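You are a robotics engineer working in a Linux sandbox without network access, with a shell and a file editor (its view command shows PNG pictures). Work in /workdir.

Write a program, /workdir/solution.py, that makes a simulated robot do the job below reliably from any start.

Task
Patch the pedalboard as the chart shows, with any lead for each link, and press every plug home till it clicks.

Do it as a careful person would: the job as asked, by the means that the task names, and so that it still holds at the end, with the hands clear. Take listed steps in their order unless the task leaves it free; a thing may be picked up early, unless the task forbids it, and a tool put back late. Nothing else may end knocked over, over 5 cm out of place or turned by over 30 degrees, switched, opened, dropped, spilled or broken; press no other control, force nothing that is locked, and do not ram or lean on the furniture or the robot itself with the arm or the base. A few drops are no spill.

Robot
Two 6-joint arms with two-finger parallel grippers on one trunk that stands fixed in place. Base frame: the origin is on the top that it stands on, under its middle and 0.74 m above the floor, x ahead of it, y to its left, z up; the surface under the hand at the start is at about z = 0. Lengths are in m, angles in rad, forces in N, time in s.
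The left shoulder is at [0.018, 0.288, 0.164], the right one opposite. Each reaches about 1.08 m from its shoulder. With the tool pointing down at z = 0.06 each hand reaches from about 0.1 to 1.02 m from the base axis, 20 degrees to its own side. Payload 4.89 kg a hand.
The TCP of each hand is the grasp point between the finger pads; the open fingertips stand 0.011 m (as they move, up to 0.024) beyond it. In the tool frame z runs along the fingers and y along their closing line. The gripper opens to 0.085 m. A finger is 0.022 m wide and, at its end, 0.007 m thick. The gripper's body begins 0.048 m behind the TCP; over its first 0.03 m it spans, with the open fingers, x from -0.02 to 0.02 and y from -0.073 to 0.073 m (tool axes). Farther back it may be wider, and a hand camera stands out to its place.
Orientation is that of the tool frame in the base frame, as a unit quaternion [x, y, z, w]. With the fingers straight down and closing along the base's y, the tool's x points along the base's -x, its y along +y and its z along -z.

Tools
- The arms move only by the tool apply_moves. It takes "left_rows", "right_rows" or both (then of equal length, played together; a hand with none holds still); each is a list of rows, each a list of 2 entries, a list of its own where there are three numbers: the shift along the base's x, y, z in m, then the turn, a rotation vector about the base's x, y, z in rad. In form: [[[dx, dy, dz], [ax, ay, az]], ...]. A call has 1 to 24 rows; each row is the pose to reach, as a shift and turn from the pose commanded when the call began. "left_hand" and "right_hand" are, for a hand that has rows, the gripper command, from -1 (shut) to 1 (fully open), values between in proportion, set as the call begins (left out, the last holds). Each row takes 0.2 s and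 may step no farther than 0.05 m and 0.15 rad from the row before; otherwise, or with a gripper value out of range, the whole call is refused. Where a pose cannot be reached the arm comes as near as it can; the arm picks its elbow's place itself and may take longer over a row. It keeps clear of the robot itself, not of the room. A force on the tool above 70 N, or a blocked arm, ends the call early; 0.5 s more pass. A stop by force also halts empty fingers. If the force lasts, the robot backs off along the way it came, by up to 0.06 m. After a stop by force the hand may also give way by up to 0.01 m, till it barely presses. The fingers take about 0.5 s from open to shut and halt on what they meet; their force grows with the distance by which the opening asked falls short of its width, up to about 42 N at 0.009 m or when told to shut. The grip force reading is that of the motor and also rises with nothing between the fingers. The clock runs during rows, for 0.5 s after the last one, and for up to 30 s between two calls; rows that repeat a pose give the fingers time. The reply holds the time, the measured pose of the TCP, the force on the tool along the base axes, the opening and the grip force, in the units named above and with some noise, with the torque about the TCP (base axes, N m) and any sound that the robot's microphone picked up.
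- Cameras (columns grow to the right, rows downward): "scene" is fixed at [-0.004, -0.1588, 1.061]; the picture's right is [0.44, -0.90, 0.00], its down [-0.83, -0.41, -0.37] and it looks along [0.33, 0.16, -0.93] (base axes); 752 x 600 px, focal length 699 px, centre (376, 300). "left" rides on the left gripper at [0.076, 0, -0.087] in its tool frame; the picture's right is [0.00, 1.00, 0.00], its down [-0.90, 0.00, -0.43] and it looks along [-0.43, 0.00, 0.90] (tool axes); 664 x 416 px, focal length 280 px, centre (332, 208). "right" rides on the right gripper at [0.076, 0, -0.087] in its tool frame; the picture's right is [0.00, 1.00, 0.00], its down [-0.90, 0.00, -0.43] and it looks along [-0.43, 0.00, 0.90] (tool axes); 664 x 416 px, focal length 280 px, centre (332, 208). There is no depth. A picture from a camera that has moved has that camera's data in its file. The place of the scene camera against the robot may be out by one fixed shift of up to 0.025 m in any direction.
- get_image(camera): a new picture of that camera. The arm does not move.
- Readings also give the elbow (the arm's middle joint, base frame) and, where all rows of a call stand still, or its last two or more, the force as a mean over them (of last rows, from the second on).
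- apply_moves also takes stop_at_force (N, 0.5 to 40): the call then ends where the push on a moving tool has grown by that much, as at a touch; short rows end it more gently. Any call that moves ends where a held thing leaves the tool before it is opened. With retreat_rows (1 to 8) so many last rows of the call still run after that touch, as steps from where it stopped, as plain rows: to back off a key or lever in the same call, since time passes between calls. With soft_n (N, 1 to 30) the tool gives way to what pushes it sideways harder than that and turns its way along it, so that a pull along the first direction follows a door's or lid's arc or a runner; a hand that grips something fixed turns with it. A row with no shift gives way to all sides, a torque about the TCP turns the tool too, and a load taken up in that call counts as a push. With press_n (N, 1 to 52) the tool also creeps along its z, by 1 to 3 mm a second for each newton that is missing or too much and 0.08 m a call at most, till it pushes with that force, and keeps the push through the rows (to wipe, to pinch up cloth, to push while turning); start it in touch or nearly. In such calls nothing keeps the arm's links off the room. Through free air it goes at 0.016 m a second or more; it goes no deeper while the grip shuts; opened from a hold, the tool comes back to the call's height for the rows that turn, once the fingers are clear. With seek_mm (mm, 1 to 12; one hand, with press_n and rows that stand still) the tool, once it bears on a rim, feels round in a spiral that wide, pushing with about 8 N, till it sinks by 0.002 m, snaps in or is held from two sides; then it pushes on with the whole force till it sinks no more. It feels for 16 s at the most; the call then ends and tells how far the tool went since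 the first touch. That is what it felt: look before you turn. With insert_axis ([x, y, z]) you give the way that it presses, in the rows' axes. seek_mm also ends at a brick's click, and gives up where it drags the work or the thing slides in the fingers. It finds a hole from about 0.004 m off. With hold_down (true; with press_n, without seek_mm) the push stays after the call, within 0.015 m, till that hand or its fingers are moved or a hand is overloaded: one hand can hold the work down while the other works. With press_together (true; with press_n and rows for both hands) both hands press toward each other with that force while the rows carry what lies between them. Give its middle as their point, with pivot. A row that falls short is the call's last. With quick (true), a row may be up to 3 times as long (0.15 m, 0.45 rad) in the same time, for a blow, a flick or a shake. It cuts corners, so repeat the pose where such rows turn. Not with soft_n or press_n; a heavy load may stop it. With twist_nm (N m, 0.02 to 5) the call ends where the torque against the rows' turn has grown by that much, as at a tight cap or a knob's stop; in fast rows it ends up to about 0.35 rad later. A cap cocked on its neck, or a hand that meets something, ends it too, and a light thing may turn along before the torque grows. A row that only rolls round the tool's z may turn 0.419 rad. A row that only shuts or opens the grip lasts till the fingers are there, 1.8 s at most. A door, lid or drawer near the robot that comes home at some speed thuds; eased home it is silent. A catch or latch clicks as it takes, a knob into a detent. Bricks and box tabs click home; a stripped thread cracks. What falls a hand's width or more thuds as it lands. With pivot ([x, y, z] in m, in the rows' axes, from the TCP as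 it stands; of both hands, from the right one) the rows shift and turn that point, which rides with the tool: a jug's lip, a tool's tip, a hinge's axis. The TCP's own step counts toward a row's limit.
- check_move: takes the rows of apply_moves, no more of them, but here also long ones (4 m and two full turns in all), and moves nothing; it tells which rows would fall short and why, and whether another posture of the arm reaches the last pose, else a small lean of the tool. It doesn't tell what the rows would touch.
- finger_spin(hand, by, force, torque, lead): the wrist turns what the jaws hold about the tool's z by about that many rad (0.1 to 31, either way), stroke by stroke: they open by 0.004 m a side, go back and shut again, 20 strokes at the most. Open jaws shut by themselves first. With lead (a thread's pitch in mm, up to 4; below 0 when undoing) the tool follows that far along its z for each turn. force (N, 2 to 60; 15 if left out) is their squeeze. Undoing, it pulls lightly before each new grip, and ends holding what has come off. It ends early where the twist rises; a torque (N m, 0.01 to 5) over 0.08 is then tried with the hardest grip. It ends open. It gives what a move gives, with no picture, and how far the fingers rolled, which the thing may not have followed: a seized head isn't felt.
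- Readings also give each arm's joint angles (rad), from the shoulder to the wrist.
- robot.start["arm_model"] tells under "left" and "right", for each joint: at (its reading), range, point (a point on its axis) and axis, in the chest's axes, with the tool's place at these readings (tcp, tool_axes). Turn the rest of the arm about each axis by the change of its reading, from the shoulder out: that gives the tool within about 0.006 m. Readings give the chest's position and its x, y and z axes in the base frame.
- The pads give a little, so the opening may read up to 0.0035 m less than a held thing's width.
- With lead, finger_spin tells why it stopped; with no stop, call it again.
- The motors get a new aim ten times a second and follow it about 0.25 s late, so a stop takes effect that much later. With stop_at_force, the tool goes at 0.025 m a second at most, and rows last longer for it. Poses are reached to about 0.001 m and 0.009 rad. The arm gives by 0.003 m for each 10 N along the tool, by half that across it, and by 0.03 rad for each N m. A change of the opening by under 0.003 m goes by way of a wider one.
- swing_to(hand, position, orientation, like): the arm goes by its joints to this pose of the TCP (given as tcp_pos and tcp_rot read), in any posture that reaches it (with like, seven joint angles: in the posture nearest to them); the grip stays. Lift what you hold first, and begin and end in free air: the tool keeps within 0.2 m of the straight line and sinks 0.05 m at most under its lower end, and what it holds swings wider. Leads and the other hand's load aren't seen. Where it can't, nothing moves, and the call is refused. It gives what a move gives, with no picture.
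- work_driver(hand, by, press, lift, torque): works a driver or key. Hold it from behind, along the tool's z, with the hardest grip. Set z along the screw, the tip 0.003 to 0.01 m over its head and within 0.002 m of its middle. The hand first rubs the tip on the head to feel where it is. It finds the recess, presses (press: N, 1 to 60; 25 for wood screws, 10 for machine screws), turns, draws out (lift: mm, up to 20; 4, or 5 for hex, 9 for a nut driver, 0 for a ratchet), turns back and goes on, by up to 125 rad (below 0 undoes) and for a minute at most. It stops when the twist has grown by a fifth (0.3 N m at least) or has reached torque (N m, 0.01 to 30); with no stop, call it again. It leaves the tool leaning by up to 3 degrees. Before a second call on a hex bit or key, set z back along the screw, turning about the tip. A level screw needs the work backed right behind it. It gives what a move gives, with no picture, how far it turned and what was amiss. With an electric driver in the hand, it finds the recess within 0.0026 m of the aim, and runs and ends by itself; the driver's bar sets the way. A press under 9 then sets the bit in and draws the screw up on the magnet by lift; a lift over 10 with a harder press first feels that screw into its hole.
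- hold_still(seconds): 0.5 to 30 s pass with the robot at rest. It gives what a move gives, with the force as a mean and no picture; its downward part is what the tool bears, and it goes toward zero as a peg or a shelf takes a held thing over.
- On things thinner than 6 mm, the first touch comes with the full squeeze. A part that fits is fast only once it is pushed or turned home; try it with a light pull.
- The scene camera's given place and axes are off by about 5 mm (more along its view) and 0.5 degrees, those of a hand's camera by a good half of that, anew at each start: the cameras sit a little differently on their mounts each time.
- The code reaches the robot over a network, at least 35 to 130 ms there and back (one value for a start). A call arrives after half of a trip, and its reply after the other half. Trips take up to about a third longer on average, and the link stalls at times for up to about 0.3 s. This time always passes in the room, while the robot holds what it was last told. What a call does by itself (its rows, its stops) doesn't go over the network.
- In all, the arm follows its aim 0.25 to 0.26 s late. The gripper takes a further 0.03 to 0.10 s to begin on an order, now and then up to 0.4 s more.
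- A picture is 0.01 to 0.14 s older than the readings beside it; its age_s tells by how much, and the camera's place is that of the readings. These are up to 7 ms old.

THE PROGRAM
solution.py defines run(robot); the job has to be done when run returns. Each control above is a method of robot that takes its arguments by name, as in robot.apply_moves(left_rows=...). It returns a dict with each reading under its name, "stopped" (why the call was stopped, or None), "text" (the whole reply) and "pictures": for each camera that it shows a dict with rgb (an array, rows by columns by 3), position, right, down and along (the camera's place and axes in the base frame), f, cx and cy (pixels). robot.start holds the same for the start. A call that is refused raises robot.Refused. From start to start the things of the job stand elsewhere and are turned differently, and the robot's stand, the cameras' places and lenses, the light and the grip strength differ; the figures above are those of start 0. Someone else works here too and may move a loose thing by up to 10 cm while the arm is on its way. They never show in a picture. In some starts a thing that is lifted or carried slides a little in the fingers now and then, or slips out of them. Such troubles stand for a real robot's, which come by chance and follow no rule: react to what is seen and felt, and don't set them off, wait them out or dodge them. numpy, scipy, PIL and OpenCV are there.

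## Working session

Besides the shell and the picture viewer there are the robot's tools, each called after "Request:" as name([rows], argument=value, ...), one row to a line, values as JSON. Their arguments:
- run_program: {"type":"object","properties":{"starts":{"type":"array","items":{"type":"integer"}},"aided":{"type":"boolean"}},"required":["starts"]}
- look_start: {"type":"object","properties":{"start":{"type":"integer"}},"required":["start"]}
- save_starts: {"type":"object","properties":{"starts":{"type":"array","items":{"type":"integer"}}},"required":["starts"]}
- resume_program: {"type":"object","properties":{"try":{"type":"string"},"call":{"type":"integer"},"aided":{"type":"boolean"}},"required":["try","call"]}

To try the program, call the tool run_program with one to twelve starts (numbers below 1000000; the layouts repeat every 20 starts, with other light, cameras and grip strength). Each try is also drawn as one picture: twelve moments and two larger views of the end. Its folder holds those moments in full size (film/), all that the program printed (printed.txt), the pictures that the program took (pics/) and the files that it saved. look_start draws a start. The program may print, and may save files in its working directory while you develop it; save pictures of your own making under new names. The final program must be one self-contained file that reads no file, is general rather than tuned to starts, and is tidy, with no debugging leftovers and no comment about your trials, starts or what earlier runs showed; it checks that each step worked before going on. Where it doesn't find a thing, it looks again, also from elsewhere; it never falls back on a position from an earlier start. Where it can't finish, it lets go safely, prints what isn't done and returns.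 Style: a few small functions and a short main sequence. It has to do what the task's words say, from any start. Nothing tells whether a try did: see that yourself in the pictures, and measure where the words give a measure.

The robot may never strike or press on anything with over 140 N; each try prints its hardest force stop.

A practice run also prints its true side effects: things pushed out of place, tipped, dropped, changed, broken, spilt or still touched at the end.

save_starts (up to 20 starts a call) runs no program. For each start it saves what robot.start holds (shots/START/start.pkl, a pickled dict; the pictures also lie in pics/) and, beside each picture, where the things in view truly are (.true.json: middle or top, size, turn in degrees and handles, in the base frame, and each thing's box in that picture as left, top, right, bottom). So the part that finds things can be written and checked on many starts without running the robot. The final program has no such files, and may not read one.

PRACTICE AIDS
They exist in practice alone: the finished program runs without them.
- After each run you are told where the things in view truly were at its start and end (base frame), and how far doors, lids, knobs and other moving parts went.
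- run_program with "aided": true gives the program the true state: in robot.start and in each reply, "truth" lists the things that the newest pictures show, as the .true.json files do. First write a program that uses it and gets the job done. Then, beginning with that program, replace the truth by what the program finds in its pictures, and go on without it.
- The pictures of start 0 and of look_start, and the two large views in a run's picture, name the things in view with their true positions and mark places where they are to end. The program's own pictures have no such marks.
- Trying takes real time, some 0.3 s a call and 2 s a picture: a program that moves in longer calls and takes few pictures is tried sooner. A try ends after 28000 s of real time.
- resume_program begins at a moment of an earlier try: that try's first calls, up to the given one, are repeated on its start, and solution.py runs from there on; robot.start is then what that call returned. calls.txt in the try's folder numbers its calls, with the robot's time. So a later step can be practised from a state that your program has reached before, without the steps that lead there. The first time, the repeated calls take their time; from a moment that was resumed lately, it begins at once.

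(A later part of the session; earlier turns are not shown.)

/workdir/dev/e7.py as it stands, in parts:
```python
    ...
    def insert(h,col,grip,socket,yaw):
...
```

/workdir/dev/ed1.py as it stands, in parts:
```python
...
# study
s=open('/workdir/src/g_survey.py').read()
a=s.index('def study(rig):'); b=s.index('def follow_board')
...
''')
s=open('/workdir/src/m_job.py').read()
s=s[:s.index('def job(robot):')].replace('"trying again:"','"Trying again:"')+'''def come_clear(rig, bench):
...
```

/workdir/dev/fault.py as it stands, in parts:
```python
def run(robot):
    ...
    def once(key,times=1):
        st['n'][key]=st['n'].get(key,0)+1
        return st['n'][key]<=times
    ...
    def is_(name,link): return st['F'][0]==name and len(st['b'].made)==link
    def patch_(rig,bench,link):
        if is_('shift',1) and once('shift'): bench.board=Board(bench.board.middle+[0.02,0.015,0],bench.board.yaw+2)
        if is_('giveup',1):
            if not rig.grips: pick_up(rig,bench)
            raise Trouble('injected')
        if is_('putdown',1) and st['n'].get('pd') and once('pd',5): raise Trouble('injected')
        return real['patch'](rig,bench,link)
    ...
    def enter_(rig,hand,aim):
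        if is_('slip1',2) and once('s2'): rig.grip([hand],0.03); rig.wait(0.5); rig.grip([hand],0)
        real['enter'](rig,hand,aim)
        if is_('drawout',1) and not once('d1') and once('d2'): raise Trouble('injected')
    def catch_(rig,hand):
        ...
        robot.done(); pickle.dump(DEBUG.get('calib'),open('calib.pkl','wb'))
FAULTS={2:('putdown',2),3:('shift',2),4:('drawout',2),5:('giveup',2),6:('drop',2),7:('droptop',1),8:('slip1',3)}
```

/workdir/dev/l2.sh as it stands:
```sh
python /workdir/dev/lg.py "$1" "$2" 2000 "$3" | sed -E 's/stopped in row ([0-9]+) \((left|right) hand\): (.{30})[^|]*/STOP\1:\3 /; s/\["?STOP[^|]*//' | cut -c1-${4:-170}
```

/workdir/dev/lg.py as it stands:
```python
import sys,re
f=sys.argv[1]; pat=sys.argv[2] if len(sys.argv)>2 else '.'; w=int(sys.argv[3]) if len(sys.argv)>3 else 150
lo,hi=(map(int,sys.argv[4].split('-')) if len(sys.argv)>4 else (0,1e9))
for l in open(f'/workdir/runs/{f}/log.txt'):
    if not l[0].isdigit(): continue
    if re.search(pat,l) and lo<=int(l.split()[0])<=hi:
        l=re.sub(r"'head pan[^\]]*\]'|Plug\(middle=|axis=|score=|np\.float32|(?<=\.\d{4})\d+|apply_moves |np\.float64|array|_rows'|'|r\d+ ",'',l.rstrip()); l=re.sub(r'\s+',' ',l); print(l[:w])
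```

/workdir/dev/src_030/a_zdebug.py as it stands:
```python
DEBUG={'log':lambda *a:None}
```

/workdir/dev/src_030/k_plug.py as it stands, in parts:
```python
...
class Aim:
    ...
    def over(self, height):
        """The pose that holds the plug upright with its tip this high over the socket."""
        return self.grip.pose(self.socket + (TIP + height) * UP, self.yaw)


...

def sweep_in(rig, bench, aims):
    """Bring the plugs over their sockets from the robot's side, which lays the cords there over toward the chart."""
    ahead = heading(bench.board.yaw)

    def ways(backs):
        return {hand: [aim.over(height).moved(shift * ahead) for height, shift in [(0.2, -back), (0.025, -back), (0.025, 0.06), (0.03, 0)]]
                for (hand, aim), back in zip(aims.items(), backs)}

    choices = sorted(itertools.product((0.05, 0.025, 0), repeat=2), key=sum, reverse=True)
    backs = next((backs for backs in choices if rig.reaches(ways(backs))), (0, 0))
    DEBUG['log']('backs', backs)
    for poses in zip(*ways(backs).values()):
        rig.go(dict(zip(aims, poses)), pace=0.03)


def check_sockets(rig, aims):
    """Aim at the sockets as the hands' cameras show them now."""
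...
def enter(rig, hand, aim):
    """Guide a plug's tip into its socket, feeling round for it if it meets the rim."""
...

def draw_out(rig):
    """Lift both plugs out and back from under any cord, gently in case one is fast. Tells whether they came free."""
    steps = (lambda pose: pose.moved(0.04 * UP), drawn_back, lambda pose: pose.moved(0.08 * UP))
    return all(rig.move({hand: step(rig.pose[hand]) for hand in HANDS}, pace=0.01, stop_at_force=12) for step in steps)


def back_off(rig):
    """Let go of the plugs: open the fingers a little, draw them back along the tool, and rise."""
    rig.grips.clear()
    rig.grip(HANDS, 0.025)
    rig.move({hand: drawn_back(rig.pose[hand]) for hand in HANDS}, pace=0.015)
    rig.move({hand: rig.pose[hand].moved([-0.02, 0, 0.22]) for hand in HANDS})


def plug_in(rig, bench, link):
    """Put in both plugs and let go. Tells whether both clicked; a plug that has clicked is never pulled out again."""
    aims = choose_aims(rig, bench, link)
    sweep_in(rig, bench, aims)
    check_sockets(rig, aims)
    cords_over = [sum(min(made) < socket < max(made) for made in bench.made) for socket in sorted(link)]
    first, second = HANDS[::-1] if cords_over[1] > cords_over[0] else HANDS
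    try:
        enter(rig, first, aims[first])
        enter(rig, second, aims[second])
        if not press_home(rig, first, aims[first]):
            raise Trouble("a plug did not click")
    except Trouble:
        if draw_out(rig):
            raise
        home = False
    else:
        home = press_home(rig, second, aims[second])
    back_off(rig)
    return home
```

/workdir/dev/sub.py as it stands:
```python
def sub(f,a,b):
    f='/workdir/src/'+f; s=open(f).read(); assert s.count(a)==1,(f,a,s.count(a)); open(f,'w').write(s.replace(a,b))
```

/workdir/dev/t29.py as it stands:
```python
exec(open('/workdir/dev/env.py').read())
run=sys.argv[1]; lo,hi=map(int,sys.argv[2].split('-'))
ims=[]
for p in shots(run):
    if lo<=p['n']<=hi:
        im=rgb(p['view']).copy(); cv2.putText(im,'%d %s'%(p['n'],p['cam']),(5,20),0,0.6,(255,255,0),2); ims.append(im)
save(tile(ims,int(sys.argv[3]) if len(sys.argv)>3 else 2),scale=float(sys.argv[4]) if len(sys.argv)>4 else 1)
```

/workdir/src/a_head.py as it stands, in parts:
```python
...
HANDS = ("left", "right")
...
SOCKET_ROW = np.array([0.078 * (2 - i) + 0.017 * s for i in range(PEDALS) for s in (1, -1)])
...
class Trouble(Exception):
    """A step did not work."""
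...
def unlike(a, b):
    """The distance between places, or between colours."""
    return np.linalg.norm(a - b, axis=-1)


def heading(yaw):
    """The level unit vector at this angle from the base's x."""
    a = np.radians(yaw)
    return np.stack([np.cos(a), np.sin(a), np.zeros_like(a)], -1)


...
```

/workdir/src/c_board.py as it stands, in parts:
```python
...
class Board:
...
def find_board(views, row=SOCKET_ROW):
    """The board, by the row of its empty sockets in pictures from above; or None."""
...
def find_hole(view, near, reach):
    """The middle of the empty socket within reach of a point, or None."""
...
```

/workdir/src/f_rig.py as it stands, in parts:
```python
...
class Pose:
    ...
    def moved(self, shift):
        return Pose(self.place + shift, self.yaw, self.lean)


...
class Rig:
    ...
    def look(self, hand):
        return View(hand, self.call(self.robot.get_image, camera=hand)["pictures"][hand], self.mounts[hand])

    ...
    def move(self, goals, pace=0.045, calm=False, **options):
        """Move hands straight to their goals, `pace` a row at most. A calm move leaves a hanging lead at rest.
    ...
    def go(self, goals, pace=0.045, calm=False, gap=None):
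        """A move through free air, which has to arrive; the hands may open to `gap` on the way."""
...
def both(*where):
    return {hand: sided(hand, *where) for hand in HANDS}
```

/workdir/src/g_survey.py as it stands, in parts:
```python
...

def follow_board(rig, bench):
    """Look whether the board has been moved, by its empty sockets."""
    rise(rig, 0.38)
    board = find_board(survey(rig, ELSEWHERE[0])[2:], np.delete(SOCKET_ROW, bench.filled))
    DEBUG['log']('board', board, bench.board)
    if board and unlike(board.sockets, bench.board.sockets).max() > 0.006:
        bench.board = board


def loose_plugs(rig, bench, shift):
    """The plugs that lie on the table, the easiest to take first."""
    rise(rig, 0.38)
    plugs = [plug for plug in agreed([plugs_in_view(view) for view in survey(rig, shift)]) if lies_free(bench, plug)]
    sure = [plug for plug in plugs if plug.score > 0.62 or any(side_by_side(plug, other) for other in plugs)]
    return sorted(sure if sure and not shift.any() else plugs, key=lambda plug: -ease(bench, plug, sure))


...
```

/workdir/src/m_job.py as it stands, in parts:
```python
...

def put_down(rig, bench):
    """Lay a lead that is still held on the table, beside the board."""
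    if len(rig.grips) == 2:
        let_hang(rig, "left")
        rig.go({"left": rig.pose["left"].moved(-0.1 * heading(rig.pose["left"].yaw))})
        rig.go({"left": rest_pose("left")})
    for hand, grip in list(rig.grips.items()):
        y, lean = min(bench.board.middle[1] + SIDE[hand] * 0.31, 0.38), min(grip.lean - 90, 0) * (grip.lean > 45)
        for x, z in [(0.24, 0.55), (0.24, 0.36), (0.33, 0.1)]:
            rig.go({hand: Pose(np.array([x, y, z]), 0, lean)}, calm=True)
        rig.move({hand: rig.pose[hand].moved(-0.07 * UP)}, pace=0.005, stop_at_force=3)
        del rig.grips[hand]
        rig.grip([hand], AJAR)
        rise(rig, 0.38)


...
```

View /workdir/runs/031_start3/film.png

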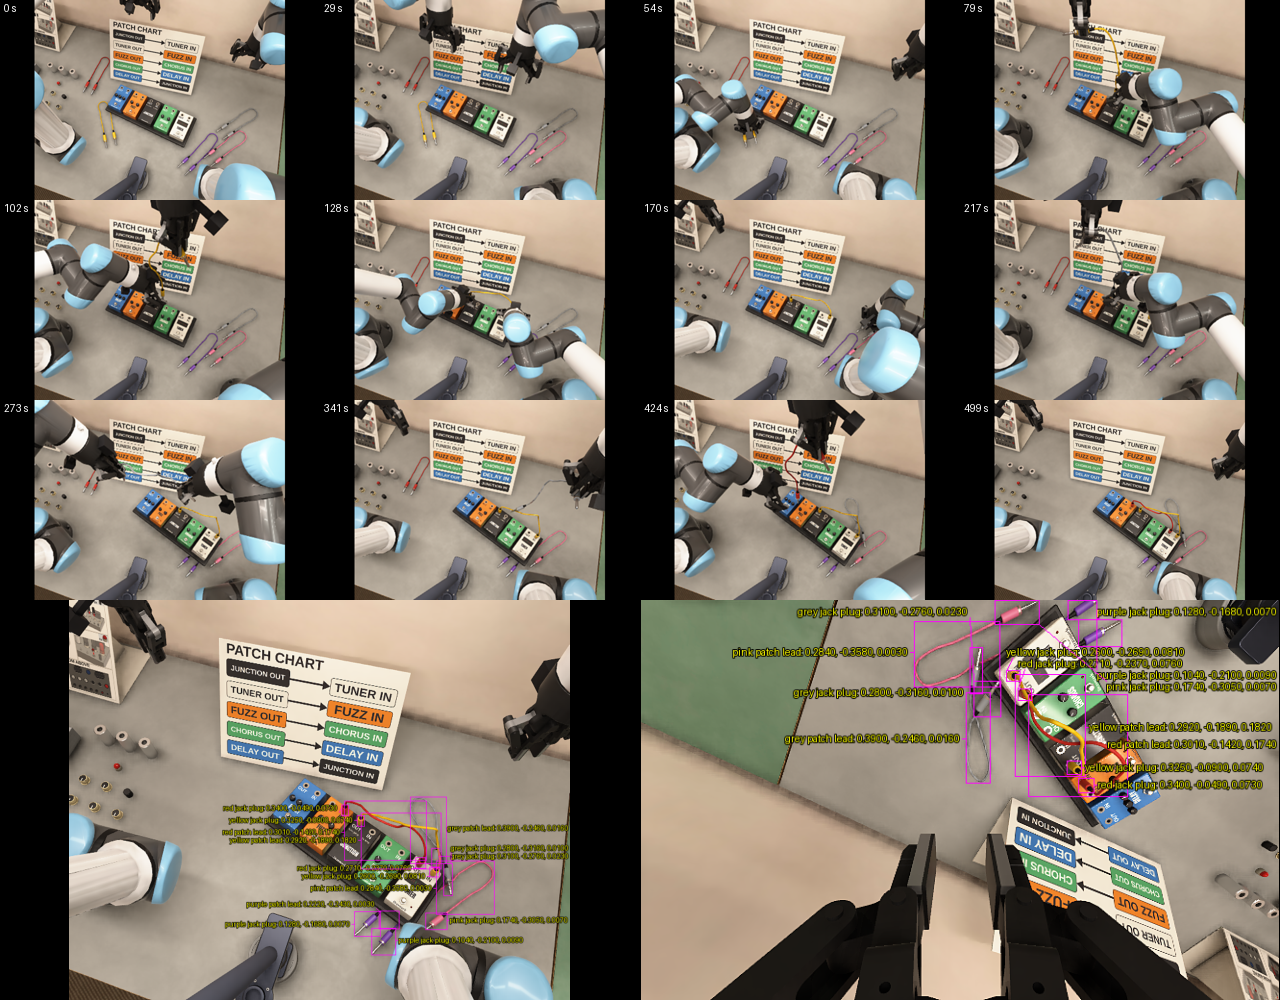

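```bash
cd /workdir && sh dev/l2.sh 031_start3 'put_down|board|TROUBLE|holes|loose|let_hang|take_plug|depth|grips' 100-400 200 | cut -c1-200
```

```text
102 t133.1 depth 0.0116
103 t135.0 home depth 0.0303 1
105 t136.7 home depth 0.0303 1
107 t139.4 home depth 0.0305 2
109 t141.2 home depth 0.0305 2
122 t153.0 loose [ 0.343 -0.306] -39 0.68 [ 0.315 -0.34 ] -37 0.67 [0.345 0.353] 0 0.70 [0.345 0.396] 0 0.72 [ 0.137 -0.173] -29 0.65 [ 0.207 -0.275] -39 0.72 [ 0.18 -0.311] -34 0.72 [ 0.113 -0.21 ] -
131 t166.5 take_plug {right: 2} | r [ 0.3478 -0.3077 0.0731] F[0.3, 0.7, 0.0] g0.0348
132 t167.2 take_plug {right: 1} | r [ 0.3489 -0.31 0.0529] F[0.4, 0.5, 1.3] g0.0348
133 t168.8 take_plug {right: 5, stop_at_force: 10} | r [ 0.3465 -0.3082 0.0268] F[-0.6, 0.5, 0.3] g0.0348
134 t170.4 take_plug {right_hand: -1.0, right: 4} | r [ 0.3465 -0.3082 0.0267] F[0.2, -0.3, 0.3] g0.0138
135 t171.1 take_plug {right: 1} | r [ 0.3468 -0.3088 0.0538] F[0.2, 0.3, -1.1] g0.0138
136 t171.9 take_plug {right: 1} | r [ 0.3445 -0.3094 0.0739] F[-0.1, 1.0, -0.8] g0.0138
137 t172.8 take_plug {right: 2} | r [ 0.3496 -0.31 0.146 ] F[-0.5, -1.2, -0.8] g0.0138
138 t177.4 take_plug {right: 20} | r [ 0.3474 -0.3087 0.5796] F[0.0, -0.9, -1.3] g0.0138
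150 t203.0 let_hang {right: 6, left: 6} | l [0.2577 0.0623 0.6015] F[0.3, -0.4, -0.4] g0.0135 | r [ 0.2725 -0.0175 0.3022] F[-0.2, 0.5, 0.3] g0.0138
151 t204.7 let_hang {right_hand: 1.0, right: 3} | r [ 0.273 -0.0175 0.3021] F[0.9, -0.9, -0.5] g0.0853
164 t225.8 measure_grips {left: 8, right: 8} | l [0.3751 0.0246 0.4965] F[0.2, 0.2, -0.5] g0.0135 | r [ 0.3584 -0.0794 0.477 ] F[-1.0, 0.4, -0.2] g0.0141
165 t225.8 pic right measure_grips
166 t227.8 measure_grips {right: 6, left: 6} | l [0.3529 0.0804 0.4789] F[1.0, -0.5, 0.5] g0.0135 | r [ 0.3729 -0.0272 0.4979] F[0.4, -0.1, 0.3] g0.0141
167 t227.8 pic left measure_grips
167 t227.8 grips {left: Grip(offset=([-0.0008, -0.001 , 0.0209]), lean=(31.3000), trusted=True), right: Grip(offset=([ 0.0072, -0.0006, 0.0219]), lean=(35.35), trusted=True)}
175 t234.9 holes None None
175 t234.9 TROUBLE the sockets are not where they were
179 t244.2 measure_grips {left: 8, right: 8} | l [0.3742 0.0269 0.4979] F[-0.1, -0.5, 0.1] g0.0135 | r [ 0.3526 -0.0805 0.4804] F[-0.4, 0.8, 0.3] g0.0141
180 t244.2 pic right measure_grips
181 t246.1 measure_grips {right: 6, left: 6} | l [0.3569 0.0791 0.4797] F[-0.1, -0.1, 0.1] g0.0135 | r [ 0.3723 -0.0253 0.5037] F[0.2, -0.1, -1.2] g0.0141
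182 t246.1 pic left measure_grips
182 t246.1 grips {left: Grip(offset=([-0.0006, -0.0009, 0.0209]), lean=(30.85), trusted=True), right: Grip(offset=([ 0.0073, -0.0005, 0.0221]), lean=(35.6), trusted=True)}
190 t253.2 holes None None
190 t253.2 TROUBLE the sockets are not where they were
194 t260.9 measure_grips {left: 8, right: 8} | l [0.3729 0.0277 0.4984] F[0.2, 0.0, 0.4] g0.0135 | r [ 0.3561 -0.0829 0.4767] F[0.5, -0.7, -0.4] g0.0136
195 t260.9 pic right measure_grips
196 t262.8 measure_grips {right: 6, left: 6} | l [0.3554 0.0804 0.4782] F[0.3, 0.1, -0.9] g0.0135 | r [ 0.3743 -0.0263 0.5009] F[-0.1, 0.3, 0.3] g0.0136
197 t262.8 pic left measure_grips
197 t262.8 grips {left: Grip(offset=([-0.0007, -0.0011, 0.0211]), lean=(31.1), trusted=True), right: None}
198 t265.9 measure_grips {left: 5, right: 5} | l [0.3707 0.0268 0.5479] F[0.0, -0.5, -0.4] g0.0135 | r [ 0.3683 -0.084 0.5249] F[-0.5, -0.1, -0.3] g0.0136
199 t265.9 pic right measure_grips
200 t268.3 measure_grips {right: 5, left: 5} | l [0.3689 0.0819 0.5311] F[0.1, -0.7, -0.2] g0.0135 | r [ 0.376 -0.0265 0.5538] F[-0.6, -0.9, -0.2] g0.0136
201 t268.3 pic left measure_grips
201 t268.3 grips {left: Grip(offset=([-0.0008, -0.0009, 0.0211]), lean=(30.9), trusted=True), right: None}
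201 t268.3 TROUBLE a plug sits badly in the fingers
204 t274.4 let_hang {right: 6, left: 6} | l [0.2561 0.0656 0.6015] F[-0.1, 0.7, -1.0] g0.0135 | r [ 0.2767 -0.0043 0.3101] F[-1.2, -0.7, 0.0] g0.0139
205 t276.0 let_hang {right_hand: 1.0, right: 3} | r [ 0.2767 -0.0044 0.3101] F[-0.3, 0.0, 0.1] g0.0852
221 t301.2 measure_grips {left: 8, right: 8} | l [0.3709 0.0285 0.4973] F[0.4, -0.4, -0.5] g0.0135 | r [ 0.3541 -0.081 0.4797] F[-0.2, 0.0, -1.0] g0.0141
222 t301.2 pic right measure_grips
223 t303.1 measure_grips {right: 6, left: 6} | l [0.3562 0.0816 0.4793] F[-1.0, -0.1, -0.1] g0.0135 | r [ 0.3723 -0.0305 0.4956] F[0.5, -0.4, -0.3] g0.0141
224 t303.1 pic left measure_grips
224 t303.1 grips {left: Grip(offset=([-0.0008, -0.0011, 0.021 ]), lean=(31.5499), trusted=True), right: Grip(offset=([ 0.0009, -0.0007, 0.0226]), lean=(41.55), trusted=True)}
232 t311.0 holes None None
232 t311.0 TROUBLE the sockets are not where they were
236 t319.6 measure_grips {left: 8, right: 8} | l [0.3713 0.0283 0.4971] F[-0.9, -0.1, -0.6] g0.0135 | r [ 0.3546 -0.0806 0.4799] F[0.5, -0.3, -0.4] g0.0141
237 t319.6 pic right measure_grips
238 t321.4 measure_grips {right: 6, left: 6} | l [0.3538 0.0824 0.4787] F[-0.2, -0.4, -0.1] g0.0135 | r [ 0.3682 -0.0289 0.4992] F[-0.1, 0.4, -0.5] g0.0141
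239 t321.4 pic left measure_grips
239 t321.4 grips {left: Grip(offset=([-0.0009, -0.0009, 0.0211]), lean=(31.1999), trusted=True), right: None}
240 t323.7 measure_grips {left: 5, right: 5} | l [0.3696 0.0282 0.5467] F[0.2, 0.0, -0.5] g0.0135 | r [ 0.3667 -0.0829 0.5293] F[0.1, 0.0, -0.4] g0.0141
241 t323.7 pic right measure_grips
242 t325.1 measure_grips {right: 4, left: 4} | l [0.3668 0.0843 0.5266] F[0.0, 0.6, 0.0] g0.0135 | r [ 0.3691 -0.0287 0.5475] F[-0.6, 0.5, -0.1] g0.0141
243 t325.1 pic left measure_grips
243 t325.1 grips {left: Grip(offset=([-0.0011, -0.0007, 0.0216]), lean=(31.2), trusted=True), right: None}
243 t325.1 TROUBLE a plug sits badly in the fingers
246 t331.2 let_hang {left: 5, right: 5} | l [0.275 0.0126 0.3092] F[0.6, 0.4, 0.0] g0.0135 | r [ 0.2516 -0.0646 0.604 ] F[-0.4, -0.1, 0.3] g0.0136
247 t332.9 let_hang {left_hand: 1.0, left: 3} | l [0.275 0.0127 0.3093] F[0.1, -0.7, 0.5] g0.0853
248 t334.1 put_down {left: 3} | l [0.2356 0.1068 0.3071] F[0.4, -0.2, 0.1] g0.0853
249 t336.3 put_down {left: 8} | l [0.3594 0.2982 0.45 ] F[0.1, -0.1, -0.5] g0.0853
250 t340.8 put_down {right: 20} | r [ 0.2393 -0.2619 0.5503] F[0.0, -0.6, 0.0] g0.0136
251 t344.4 put_down {right: 15} | r [ 0.2388 -0.2616 0.361 ] F[-0.4, -0.1, -1.6] g0.0136
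252 t348.4 put_down {right: 17} | r [ 0.3293 -0.2617 0.1006] F[0.1, 0.3, 0.6] g0.0136
253 t351.8 put_down {right: 15, stop_at_force: 3} STOP15:the force on the tool changed  | r [ 0.3281 -0.261 0.0417] F[-1.8, 0.7, 0.6] g0.0136
254 t353.2 put_down {right_hand: -0.1764, right: 3} | r [ 0.3286 -0.2608 0.0418] F[-0.6, -0.2, 0.3] g0.0344
264 t360.6 board Board(middle=([ 0.318 , -0.108 , 0.0635]), yaw=(-20.5)) Board(middle=([0.3532, 0.0474, 0.0636]), yaw=(-6.0963))
273 t369.5 loose [0.344 0.356] -1 0.74 [0.344 0.397] 0 0.76 [ 0.181 -0.311] -35 0.69 [ 0.136 -0.172] -29 0.53 [ 0.112 -0.213] -26 0.43
282 t382.5 take_plug {left: 2} | l [0.3501 0.3534 0.0709] F[0.1, 0.1, -0.6] g0.0356
283 t383.3 take_plug {left: 1} | l [0.3518 0.3559 0.0521] F[-0.3, 0.6, 0.2] g0.0356
284 t384.8 take_plug {left: 5, stop_at_force: 10} | l [0.3523 0.3581 0.0267] F[0.0, -0.2, 0.5] g0.0356
285 t386.4 take_plug {left_hand: -1.0, left: 4} | l [0.3523 0.3581 0.0267] F[-0.5, 0.1, 1.6] g0.0141
286 t387.1 take_plug {left: 1} | l [0.3514 0.3578 0.0522] F[-0.8, 0.4, -0.7] g0.0141
287 t387.9 take_plug {left: 1} | l [0.35 0.3592 0.0736] F[-0.7, 0.5, -0.3] g0.0141
288 t388.9 take_plug {left: 2} | l [0.3522 0.3531 0.1471] F[0.0, -0.6, -0.4] g0.0141
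289 t393.4 take_plug {left: 20} | l [0.3532 0.3546 0.5782] F[-0.3, -0.5, 0.0] g0.0141
300 t415.8 let_hang {left: 6, right: 6} | l [0.277 0.018 0.3014] F[1.1, 0.2, -0.4] g0.0141 | r [ 0.2557 -0.0605 0.5985] F[0.3, -0.7, 0.5] g0.0138
301 t417.4 let_hang {left_hand: 1.0, left: 3} | l [0.277 0.018 0.3013] F[0.5, 0.4, 0.1] g0.0847
320 t446.9 measure_grips {left: 8, right: 8} | l [0.375 0.027 0.4978] F[0.2, 0.0, -1.1] g0.0134 | r [ 0.3517 -0.0853 0.4781] F[0.3, 0.4, -0.3] g0.0136
321 t446.9 pic right measure_grips
322 t449.0 measure_grips {right: 6, left: 6} | l [0.353 0.0823 0.4796] F[0.1, -0.2, 1.0] g0.0134 | r [ 0.3757 -0.0245 0.4968] F[0.4, 0.6, -0.3] g0.0136
323 t449.0 pic left measure_grips
323 t449.0 grips {left: Grip(offset=([ 0.004 , -0.0009, 0.0197]), lean=(38.1), trusted=True), right: Grip(offset=([ 0.0035, -0.0005, 0.0211]), lean=(30.35), trusted=True)}
335 t458.1 holes [1.8 0.6] [ 5.2 -0.2]
338 t461.3 depth -0.0042
339 t466.2 sought depth 0.0075
342 t469.5 depth -0.0007
343 t473.8 sought depth 0.0176
344 t476.2 home depth 0.0266 3
346 t478.4 home depth 0.0277 3
348 t480.5 home depth 0.0285 3
350 t482.7 home depth 0.0289 3
352 t485.2 home depth 0.0286 4
354 t487.0 home depth 0.0289 4
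```

```bash
cd /workdir && sh dev/l2.sh 031_start3 '.' 166-196 220; sh dev/l2.sh 031_start3 '.' 224-236 220; export OMP_NUM_THREADS=1; python dev/t29.py 031_start3 174-233 3 0.6
```

```text
166 t227.8 measure_grips {right: 6, left: 6} | l [0.3529 0.0804 0.4789] F[1.0, -0.5, 0.5] g0.0135 | r [ 0.3729 -0.0272 0.4979] F[0.4, -0.1, 0.3] g0.0141
167 t227.8 pic left measure_grips
167 t227.8 edges [0.8372 0.8251]
167 t227.8 edges [0.8187 0.8264]
167 t227.8 grips {left: Grip(offset=([-0.0008, -0.001 , 0.0209]), lean=(31.3000), trusted=True), right: Grip(offset=([ 0.0072, -0.0006, 0.0219]), lean=(35.35), trusted=True)}
168 t227.8 choose_aims check_move {left: 5, right: 5} [every row is in reach]
168 t227.8 inward (15, 15)
169 t227.8 <genexpr> check_move {left: 4, right: 4} [every row is in reach]
169 t227.8 backs (0.05, 0.05)
170 t230.6 sweep_in {left: 7, right: 7} | l [0.297 0.1197 0.3278] F[0.4, 0.4, -0.4] g0.0135 | r [ 0.2804 -0.0877 0.3332] F[0.0, 0.3, -0.1] g0.0141
171 t232.4 sweep_in {left: 6, right: 6} | l [0.2982 0.117 0.1515] F[-0.6, -0.4, 0.0] g0.0135 | r [ 0.282 -0.0854 0.1551] F[0.0, 0.8, -0.7] g0.0141
172 t233.8 sweep_in {left: 4, right: 4} | l [0.4068 0.1071 0.1537] F[0.3, -0.6, -0.7] g0.0135 | r [ 0.392 -0.0983 0.1561] F[-0.8, 0.2, -0.3] g0.0141
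173 t234.9 sweep_in {left: 3, right: 3} | l [0.3491 0.114 0.1559] F[0.7, 0.1, 0.4] g0.0135 | r [ 0.3308 -0.0905 0.1635] F[-0.1, 0.4, -0.5] g0.0141
174 t234.9 pic left check_sockets
175 t234.9 pic right check_sockets
175 t234.9 holes None None
175 t234.9 TROUBLE the sockets are not where they were
176 t236.6 recover hold_still {seconds: 1.0}
177 t238.2 rise {left: 5, right: 5} | l [0.3456 0.1141 0.3494] F[0.4, 0.5, -0.3] g0.0135 | r [ 0.3338 -0.094 0.3393] F[-1.8, -0.2, -21.2] g0.0141
178 t241.2 hold_level {left: 8, right: 8} [heard: thud] | l [0.2402 0.1019 0.4578] F[0.3, 1.1, 0.3] g0.0135 | r [ 0.238 -0.0929 0.469 ] F[-0.1, -0.2, -0.6] g0.0141
179 t244.2 measure_grips {left: 8, right: 8} | l [0.3742 0.0269 0.4979] F[-0.1, -0.5, 0.1] g0.0135 | r [ 0.3526 -0.0805 0.4804] F[-0.4, 0.8, 0.3] g0.0141
180 t244.2 pic right measure_grips
181 t246.1 measure_grips {right: 6, left: 6} | l [0.3569 0.0791 0.4797] F[-0.1, -0.1, 0.1] g0.0135 | r [ 0.3723 -0.0253 0.5037] F[0.2, -0.1, -1.2] g0.0141
182 t246.1 pic left measure_grips
182 t246.1 edges [0.8202 0.8223]
182 t246.1 edges [0.8086 0.814 ]
182 t246.1 grips {left: Grip(offset=([-0.0006, -0.0009, 0.0209]), lean=(30.85), trusted=True), right: Grip(offset=([ 0.0073, -0.0005, 0.0221]), lean=(35.6), trusted=True)}
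183 t246.1 choose_aims check_move {left: 5, right: 5} [every row is in reach]
183 t246.1 inward (15, 15)
184 t246.1 <genexpr> check_move {left: 4, right: 4} [every row is in reach]
184 t246.1 backs (0.05, 0.05)
185 t248.9 sweep_in {left: 7, right: 7} | l [0.3003 0.1196 0.3276] F[-0.8, -0.7, -1.8] g0.0135 | r [ 0.2812 -0.0833 0.331 ] F[-0.3, -0.2, 0.3] g0.0141
186 t250.7 sweep_in {left: 6, right: 6} | l [0.3003 0.1178 0.151 ] F[0.3, -0.1, -0.1] g0.0135 | r [ 0.2835 -0.0887 0.1543] F[0.0, 0.1, 0.3] g0.0141
187 t252.1 sweep_in {left: 4, right: 4} | l [0.4107 0.106 0.1516] F[-0.1, -0.5, 0.2] g0.0135 | r [ 0.3904 -0.0979 0.159 ] F[0.9, 0.3, 0.2] g0.0136
188 t253.2 sweep_in {left: 3, right: 3} | l [0.3489 0.1146 0.1574] F[0.0, -0.3, 0.5] g0.0135 | r [ 0.3297 -0.0905 0.1653] F[0.0, -0.5, -0.6] g0.0136
189 t253.2 pic left check_sockets
190 t253.2 pic right check_sockets
190 t253.2 holes None None
190 t253.2 TROUBLE the sockets are not where they were
191 t254.9 recover hold_still {seconds: 1.0}
192 t256.5 rise {left: 5, right: 5} | l [0.3533 0.1162 0.3487] F[-0.3, -0.4, -0.6] g0.0135 | r [ 0.3304 -0.089 0.3523] F[0.7, -0.4, -0.8] g0.0136
193 t258.7 hold_level {left: 8, right: 8} | l [0.2349 0.1015 0.4585] F[0.4, 0.3, -0.8] g0.0135 | r [ 0.2396 -0.0915 0.4638] F[0.3, -0.3, 0.2] g0.0142
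194 t260.9 measure_grips {left: 8, right: 8} | l [0.3729 0.0277 0.4984] F[0.2, 0.0, 0.4] g0.0135 | r [ 0.3561 -0.0829 0.4767] F[0.5, -0.7, -0.4] g0.0136
195 t260.9 pic right measure_grips
196 t262.8 measure_grips {right: 6, left: 6} | l [0.3554 0.0804 0.4782] F[0.3, 0.1, -0.9] g0.0135 | r [ 0.3743 -0.0263 0.5009] F[-0.1, 0.3, 0.3] g0.0136
224 t303.1 pic left measure_grips
224 t303.1 edges [0.8292 0.8436]
224 t303.1 edges [0.828 0.8178]
224 t303.1 grips {left: Grip(offset=([-0.0008, -0.0011, 0.021 ]), lean=(31.5499), trusted=True), right: Grip(offset=([ 0.0009, -0.0007, 0.0226]), lean=(41.55), trusted=True)}
225 t303.1 choose_aims check_move {left: 5, right: 5} [every row is in reach]
225 t303.1 inward (15, 15)
226 t303.1 <genexpr> check_move {left: 4, right: 4} [every row is in reach]
226 t303.1 backs (0.05, 0.05)
227 t305.8 sweep_in {left: 7, right: 7} | l [0.3023 0.119 0.3243] F[-0.2, 0.5, 0.2] g0.0135 | r [ 0.2745 -0.0851 0.3287] F[0.2, 0.0, 0.1] g0.0141
228 t307.6 sweep_in {left: 6, right: 6} | l [0.2974 0.1205 0.1549] F[-1.7, 0.9, -0.8] g0.0135 | r [ 0.2715 -0.0854 0.153 ] F[0.1, 0.3, -0.1] g0.0141
229 t309.7 sweep_in {left: 4, right: 4} | l [0.4088 0.1064 0.1542] F[-0.7, 0.2, -0.6] g0.0135 | r [ 0.3853 -0.0977 0.1508] F[0.0, 0.0, -1.1] g0.0141
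230 t311.0 sweep_in {left: 3, right: 3} | l [0.3502 0.1116 0.1577] F[-0.1, 0.3, -0.4] g0.0135 | r [ 0.3271 -0.092 0.1555] F[0.4, -1.1, -0.6] g0.0141
231 t311.0 pic left check_sockets
232 t311.0 pic right check_sockets
232 t311.0 holes None None
232 t311.0 TROUBLE the sockets are not where they were
233 t312.7 recover hold_still {seconds: 1.0}
234 t314.4 rise {left: 5, right: 5} | l [0.3492 0.1099 0.3493] F[-0.4, 0.3, -1.3] g0.0135 | r [ 0.325 -0.0941 0.35 ] F[0.3, -0.6, -0.1] g0.0141
235 t317.5 hold_level {left: 8, right: 8} | l [0.237 0.1029 0.4575] F[-0.1, -0.3, -0.2] g0.0135 | r [ 0.2366 -0.1019 0.4609] F[-0.9, 0.2, -0.9] g0.0141
236 t319.6 measure_grips {left: 8, right: 8} | l [0.3713 0.0283 0.4971] F[-0.9, -0.1, -0.6] g0.0135 | r [ 0.3546 -0.0806 0.4799] F[0.5, -0.3, -0.4] g0.0141
```

View /workdir/dev/a.png

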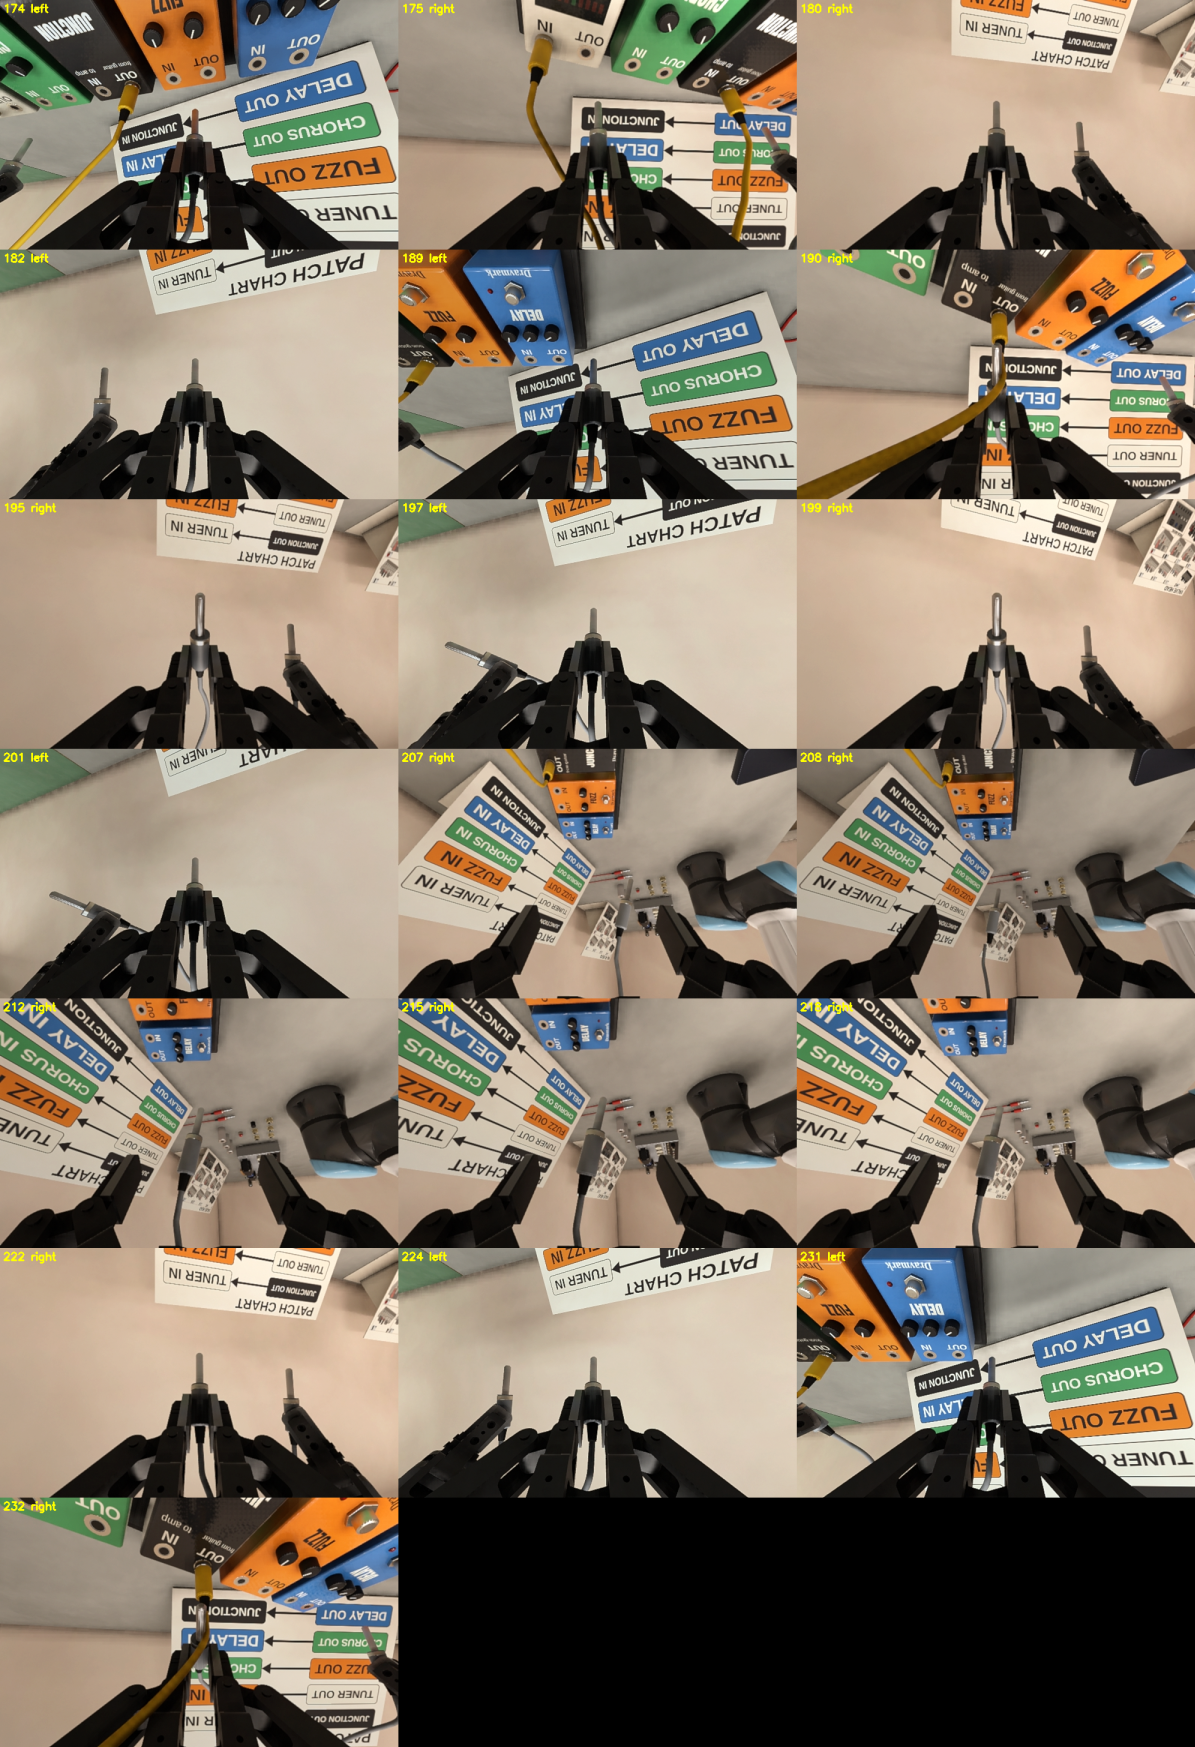

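```bash
cd /workdir && cat > dev/ed2.py <<'EOF'
import sys; sys.path.insert(0,'/workdir/dev')
from sub import sub
def between(f,a,b,new):
    f='/workdir/src/'+f; s=open(f).read(); i=s.index(a); j=s.index(b,i); open(f,'w').write(s[:i]+new+s[j:])
between('k_plug.py','def draw_out','def back_off','''def draw_out(rig, bench, aims):
    """Take both plugs out and back from under any cord, gently in case one is fast. Tells whether they came free."""
    def gently(height, back):
        goals = {hand: aim.over(height).moved(-back * heading(bench.board.yaw)) for hand, aim in aims.items()}
        return rig.move(goals, pace=0.01, stop_at_force=10)

    return gently(0.025, 0) and any(gently(0.025, back) and gently(0.2, back) for back in (0.05, 0.1))


''')
sub('k_plug.py','''    sweep_in(rig, bench, aims)
    check_sockets(rig, aims)
    cords_over''','''    cords_over''')
sub('k_plug.py','''    try:
        enter(rig, first''','''    try:
        sweep_in(rig, bench, aims)
        check_sockets(rig, aims)
        enter(rig, first''')
sub('k_plug.py','''        if draw_out(rig):
            raise
''','''        if draw_out(rig, bench, aims):
            follow_board(rig, bench)
            raise
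''')
between('g_survey.py','def follow_board','def loose_plugs','''def follow_board(rig, bench):
    """Find the board anew if its empty sockets are no longer where they were. The hands may hold a lead between them."""
    views = []
    for x, lean in [(0.33, 10), (0.24, -15)]:
        rig.go(both(x, 0.11, 0.38, -15, lean))
        views += [rig.look(hand) for hand in HANDS]
    sockets = np.delete(bench.board.sockets, bench.filled, 0)
    if np.mean([any(find_hole(view, socket, 0.005) is not None for view in views) for socket in sockets]) < 0.6:
        board = find_board(views, np.delete(SOCKET_ROW, bench.filled))
        DEBUG['log']('board', board, bench.board)
        if board and unlike(board.middle, bench.board.middle) < 0.16:
            bench.board = board


''')
sub('m_job.py','''                put_down(rig, bench)
                follow_board(rig, bench)
''','''                put_down(rig, bench)
''')
EOF
python dev/ed2.py && python - <<'EOF'
s=open('/workdir/dev/fault.py').read()
s=s.replace("if is_('shift',1) and once('shift'): bench.board=Board(bench.board.middle+[0.02,0.015,0],bench.board.yaw+2)",
"if st['F'][0]=='shift' and len(bench.made) in (1,4) and once('shift%d'%len(bench.made)): bench.board=Board(bench.board.middle+[0.02,0.008,0],bench.board.yaw+2)")
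s=s.replace("if is_('drawout',1) and not once('d1') and once('d2'): raise Trouble('injected')",
"k=len(st['b'].made)\n        if st['F'][0]=='drawout' and k>0 and not once('d1%d'%k) and once('d2%d'%k): raise Trouble('injected')")
s=s[:s.index('FAULTS={')]+"FAULTS={3:('shift',5),4:('drawout',5),15:('shift',5),16:('drawout',5)}\n"
open('/workdir/dev/fault.py','w').write(s)
EOF
sh dev/mk.sh dev/layouts.py dev/fault.py
```

```text
(no output)
```

Request:
run_program(starts=[3,4,15,16], aided=true)

```text
start 3: the program ran to its end; ended at 661 s after 577 calls; force stops 0; side effects: none; picture: runs/032_start3/film.png
truly, at the start (base frame, m): red patch lead middle [0.454, 0.375, 0.003]; red jack plug middle [0.335, 0.399, 0.007], turned -90.0 degrees; red jack plug middle [0.335, 0.355, 0.007], turned -90.0 degrees; yellow patch lead middle [0.221, 0.245, 0.003]; yellow jack plug middle [0.11, 0.196, 0.007], turned -56.0 degrees; yellow jack plug middle [0.135, 0.159, 0.007], turned -56.0 degrees; purple patch lead middle [0.222, -0.244, 0.003]; purple jack plug middle [0.129, -0.168, 0.007], turned -121.0 degrees; purple jack plug middle [0.106, -0.205, 0.007], turned -121.0 degrees; grey patch lead middle [0.413, -0.39, 0.003]; grey jack plug middle [0.334, -0.298, 0.007], turned -129.0 degrees; grey jack plug middle [0.306, -0.333, 0.007], turned -129.0 degrees; pink patch lead middle [0.282, -0.358, 0.003]; pink jack plug middle [0.2, -0.269, 0.007], turned -126.0 degrees; pink jack plug middle [0.174, -0.305, 0.007], turned -126.0 degrees; patch chart middle [0.529, 0.1, 0.133], turned -85.0 degrees
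truly, at the end (base frame, m): red patch lead middle [0.328, 0.068, 0.174]; red jack plug middle [0.325, -0.027, 0.071], turned -23.0 degrees; red jack plug middle [0.353, 0.171, 0.071], turned 174.0 degrees; yellow patch lead middle [0.333, -0.046, 0.173]; yellow jack plug middle [0.309, -0.138, 0.071], turned -28.0 degrees; yellow jack plug middle [0.336, 0.05, 0.071], turned 165.0 degrees; purple patch lead middle [0.262, -0.304, 0.003]; purple jack plug middle [0.182, -0.211, 0.007], turned -135.0 degrees; purple jack plug middle [0.177, -0.228, 0.007], turned -143.0 degrees; grey patch lead middle [0.328, -0.007, 0.173]; grey jack plug middle [0.314, -0.104, 0.071], turned 1.0 degrees; grey jack plug middle [0.342, 0.094, 0.071], turned -169.0 degrees; pink patch lead middle [0.332, 0.037, 0.167]; pink jack plug middle [0.32, -0.061, 0.071], turned 0.0 degrees; pink jack plug middle [0.347, 0.127, 0.072], turned -170.0 degrees; pedalboard middle [0.29, 0.04, 0.039], turned -98.0 degrees
fault ('shift', 5)
Trying again: the sockets are not where they were
Trying again: the fingers missed the plug
Trying again: the fingers missed the plug
Trying again: the fingers missed the plug
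Trying again: the right hand fell short of its goal
Trying again: the right hand fell short of its goal
Trying again: the right hand fell short of its goal
Trying again: the right hand fell short of its goal
Trying again: the right hand fell short of its goal
Trying again: the right hand fell short of its goal
Trying again: the right hand fell short of its goal
Trying again: the right hand fell short of its goal
Trying again: the right hand fell short of its goal
Trying again: the right hand fell short of its goal
Trying again: the right hand fell short of its goal
Trying again: the right hand fell short of its goal
Not done: the hands have let go, but could not be brought to rest.
Not done: OUT of pedal 1 to IN of pedal 3, counted from the left.

start 4: the program ran to its end; ended at 760 s after 558 calls; force stops 0; side effects: none; picture: runs/032_start4/film.png
truly, at the start (base frame, m): red patch lead middle [0.507, 0.377, 0.003]; red jack plug middle [0.386, 0.367, 0.007], turned -75.0 degrees; red jack plug middle [0.398, 0.325, 0.007], turned -75.0 degrees; yellow patch lead middle [0.372, 0.231, 0.003]; yellow jack plug middle [0.268, 0.293, 0.007], turned -110.0 degrees; yellow jack plug middle [0.252, 0.252, 0.007], turned -110.0 degrees; purple patch lead middle [0.392, -0.296, 0.003]; purple jack plug middle [0.277, -0.263, 0.007], turned -98.0 degrees; purple jack plug middle [0.271, -0.306, 0.007], turned -98.0 degrees; grey patch lead middle [0.483, -0.369, 0.003]; grey jack plug middle [0.369, -0.327, 0.007], turned -99.0 degrees; grey jack plug middle [0.362, -0.371, 0.007], turned -99.0 degrees; pink patch lead middle [0.38, -0.436, 0.003]; pink jack plug middle [0.259, -0.426, 0.007], turned -84.0 degrees; pink jack plug middle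 [0.264, -0.47, 0.007], turned -84.0 degrees; patch chart middle [0.592, -0.011, 0.133], turned -100.0 degrees
truly, at the end (base frame, m): red patch lead middle [0.429, -0.094, 0.157]; red jack plug middle [0.404, -0.195, 0.071], turned -14.0 degrees; red jack plug middle [0.391, -0.005, 0.071], turned 176.0 degrees; yellow patch lead middle [0.44, -0.064, 0.152]; yellow jack plug middle [0.388, 0.039, 0.071], turned -158.0 degrees; yellow jack plug middle [0.402, -0.161, 0.071], turned -37.0 degrees; purple patch lead middle [0.424, 0.061, 0.163]; purple jack plug middle [0.38, 0.15, 0.071], turned -136.0 degrees; purple jack plug middle [0.393, -0.039, 0.071], turned 7.0 degrees; grey patch lead middle [0.423, -0.013, 0.165]; grey jack plug middle [0.399, -0.117, 0.071], turned 14.0 degrees; grey jack plug middle [0.386, 0.073, 0.071], turned -157.0 degrees; pink patch lead middle [0.423, 0.011, 0.165]; pink jack plug middle [0.383, 0.116, 0.071], turned -135.0 degrees; pink jack plug middle [0.397, -0.083, 0.071], turned -14.0 degrees; valve shield middle [0.47, 0.426, 0.029], turned -90.0 degrees
fault ('drawout', 5)
Trying again: injected
Trying again: injected
Trying again: injected
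Trying again: injected

start 15: the program ran to its end; ended at 656 s after 493 calls; force stops 0; side effects: none; picture: runs/032_start15/film.png
truly, at the start (base frame, m): red jack plug middle [0.185, 0.45, 0.007], turned -69.0 degrees; red jack plug middle [0.201, 0.409, 0.007], turned -69.0 degrees; yellow patch lead middle [0.502, 0.358, 0.003]; purple patch lead middle [0.414, -0.194, 0.003]; purple jack plug middle [0.297, -0.165, 0.007], turned -93.0 degrees; purple jack plug middle [0.294, -0.209, 0.007], turned -93.0 degrees; grey patch lead middle [0.407, -0.265, 0.003]; grey jack plug middle [0.289, -0.243, 0.007], turned -90.0 degrees; grey jack plug middle [0.288, -0.286, 0.007], turned -90.0 degrees; pink patch lead middle [0.292, -0.322, 0.003]; pink jack plug middle [0.17, -0.325, 0.007], turned -75.0 degrees; pink jack plug middle [0.181, -0.368, 0.007], turned -75.0 degrees; patch chart middle [0.638, 0.161, 0.133], turned -98.0 degrees; valve shield middle [0.47, 0.588, 0.029], turned -90.0 degrees; pedalboard middle [0.354, 0.083, 0.039], turned -107.0 degrees
truly, at the end (base frame, m): red patch lead middle [0.405, 0.149, 0.172]; red jack plug middle [0.391, 0.054, 0.071], turned -34.0 degrees; red jack plug middle [0.447, 0.236, 0.071], turned 139.0 degrees; yellow patch lead middle [0.455, 0.088, 0.14]; yellow jack plug middle [0.437, 0.203, 0.071], turned 153.0 degrees; yellow jack plug middle [0.378, 0.012, 0.071], turned -39.0 degrees; purple patch lead middle [0.434, 0.02, 0.135]; purple jack plug middle [0.414, 0.129, 0.071], turned -155.0 degrees; purple jack plug middle [0.355, -0.062, 0.071], turned -33.0 degrees; grey patch lead middle [0.407, -0.019, 0.116]; grey jack plug middle [0.401, 0.087, 0.071],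 turned -157.0 degrees; grey jack plug middle [0.345, -0.095, 0.071], turned -28.0 degrees; pink patch lead middle [0.426, 0.052, 0.125]; pink jack plug middle [0.424, 0.161, 0.071], turned -156.0 degrees; pink jack plug middle [0.368, -0.021, 0.071], turned -35.0 degrees
fault ('shift', 5)
Trying again: the sockets are not where they were
Trying again: the sockets are not where they were

start 16: the program ran to its end; ended at 808 s after 623 calls; force stops 0; side effects: none; picture: runs/032_start16/film.png
truly, at the start (base frame, m): yellow patch lead middle [0.361, 0.305, 0.003]; purple patch lead middle [0.227, -0.198, 0.003]; purple jack plug middle [0.104, -0.188, 0.007], turned -77.0 degrees; purple jack plug middle [0.114, -0.231, 0.007], turned -77.0 degrees; grey patch lead middle [0.295, -0.404, 0.003]; grey jack plug middle [0.197, -0.333, 0.007], turned -117.0 degrees; grey jack plug middle [0.177, -0.372, 0.007], turned -117.0 degrees; pink patch lead middle [0.43, -0.529, 0.003]; pink jack plug middle [0.333, -0.456, 0.007], turned -116.0 degrees; pink jack plug middle [0.313, -0.496, 0.007], turned -116.0 degrees; patch chart middle [0.56, -0.055, 0.133], turned -89.0 degrees; blue polishing cloth middle [0.113, -0.806, 0.015]; red t-shirt middle [0.318, -0.854, 0.026]; pedalboard middle [0.308, -0.001, 0.039], turned -105.0 degrees
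truly, at the end (base frame, m): red patch lead middle [0.412, 0.054, 0.157]; red jack plug middle [0.395, 0.154, 0.071], turned -157.0 degrees; red jack plug middle [0.346, -0.029, 0.071], turned -12.0 degrees; yellow patch lead middle [0.379, -0.104, 0.141]; yellow jack plug middle [0.355, 0.004, 0.071], turned 173.0 degrees; yellow jack plug middle [0.305, -0.18, 0.071], turned -55.0 degrees; purple patch lead middle [0.367, -0.055, 0.169]; purple jack plug middle [0.314, -0.147, 0.071], turned 11.0 degrees; purple jack plug middle [0.366, 0.046, 0.071], turned 138.0 degrees; grey patch lead middle [0.351, 0.022, 0.131]; grey jack plug middle [0.335, -0.072, 0.071], turned -12.0 degrees; grey jack plug middle [0.387, 0.121, 0.071], turned -172.0 degrees; pink patch lead middle [0.378, -0.027, 0.166]; pink jack plug middle [0.326, -0.105, 0.071], turned 10.0 degrees; pink jack plug middle [0.375, 0.079, 0.071], turned -179.0 degrees; valve shield middle [0.37, 0.426, 0.029], turned -90.0 degrees
fault ('drawout', 5)
Trying again: injected
Trying again: a plug sits badly in the fingers
Trying again: injected
Trying again: injected
Trying again: injected
```

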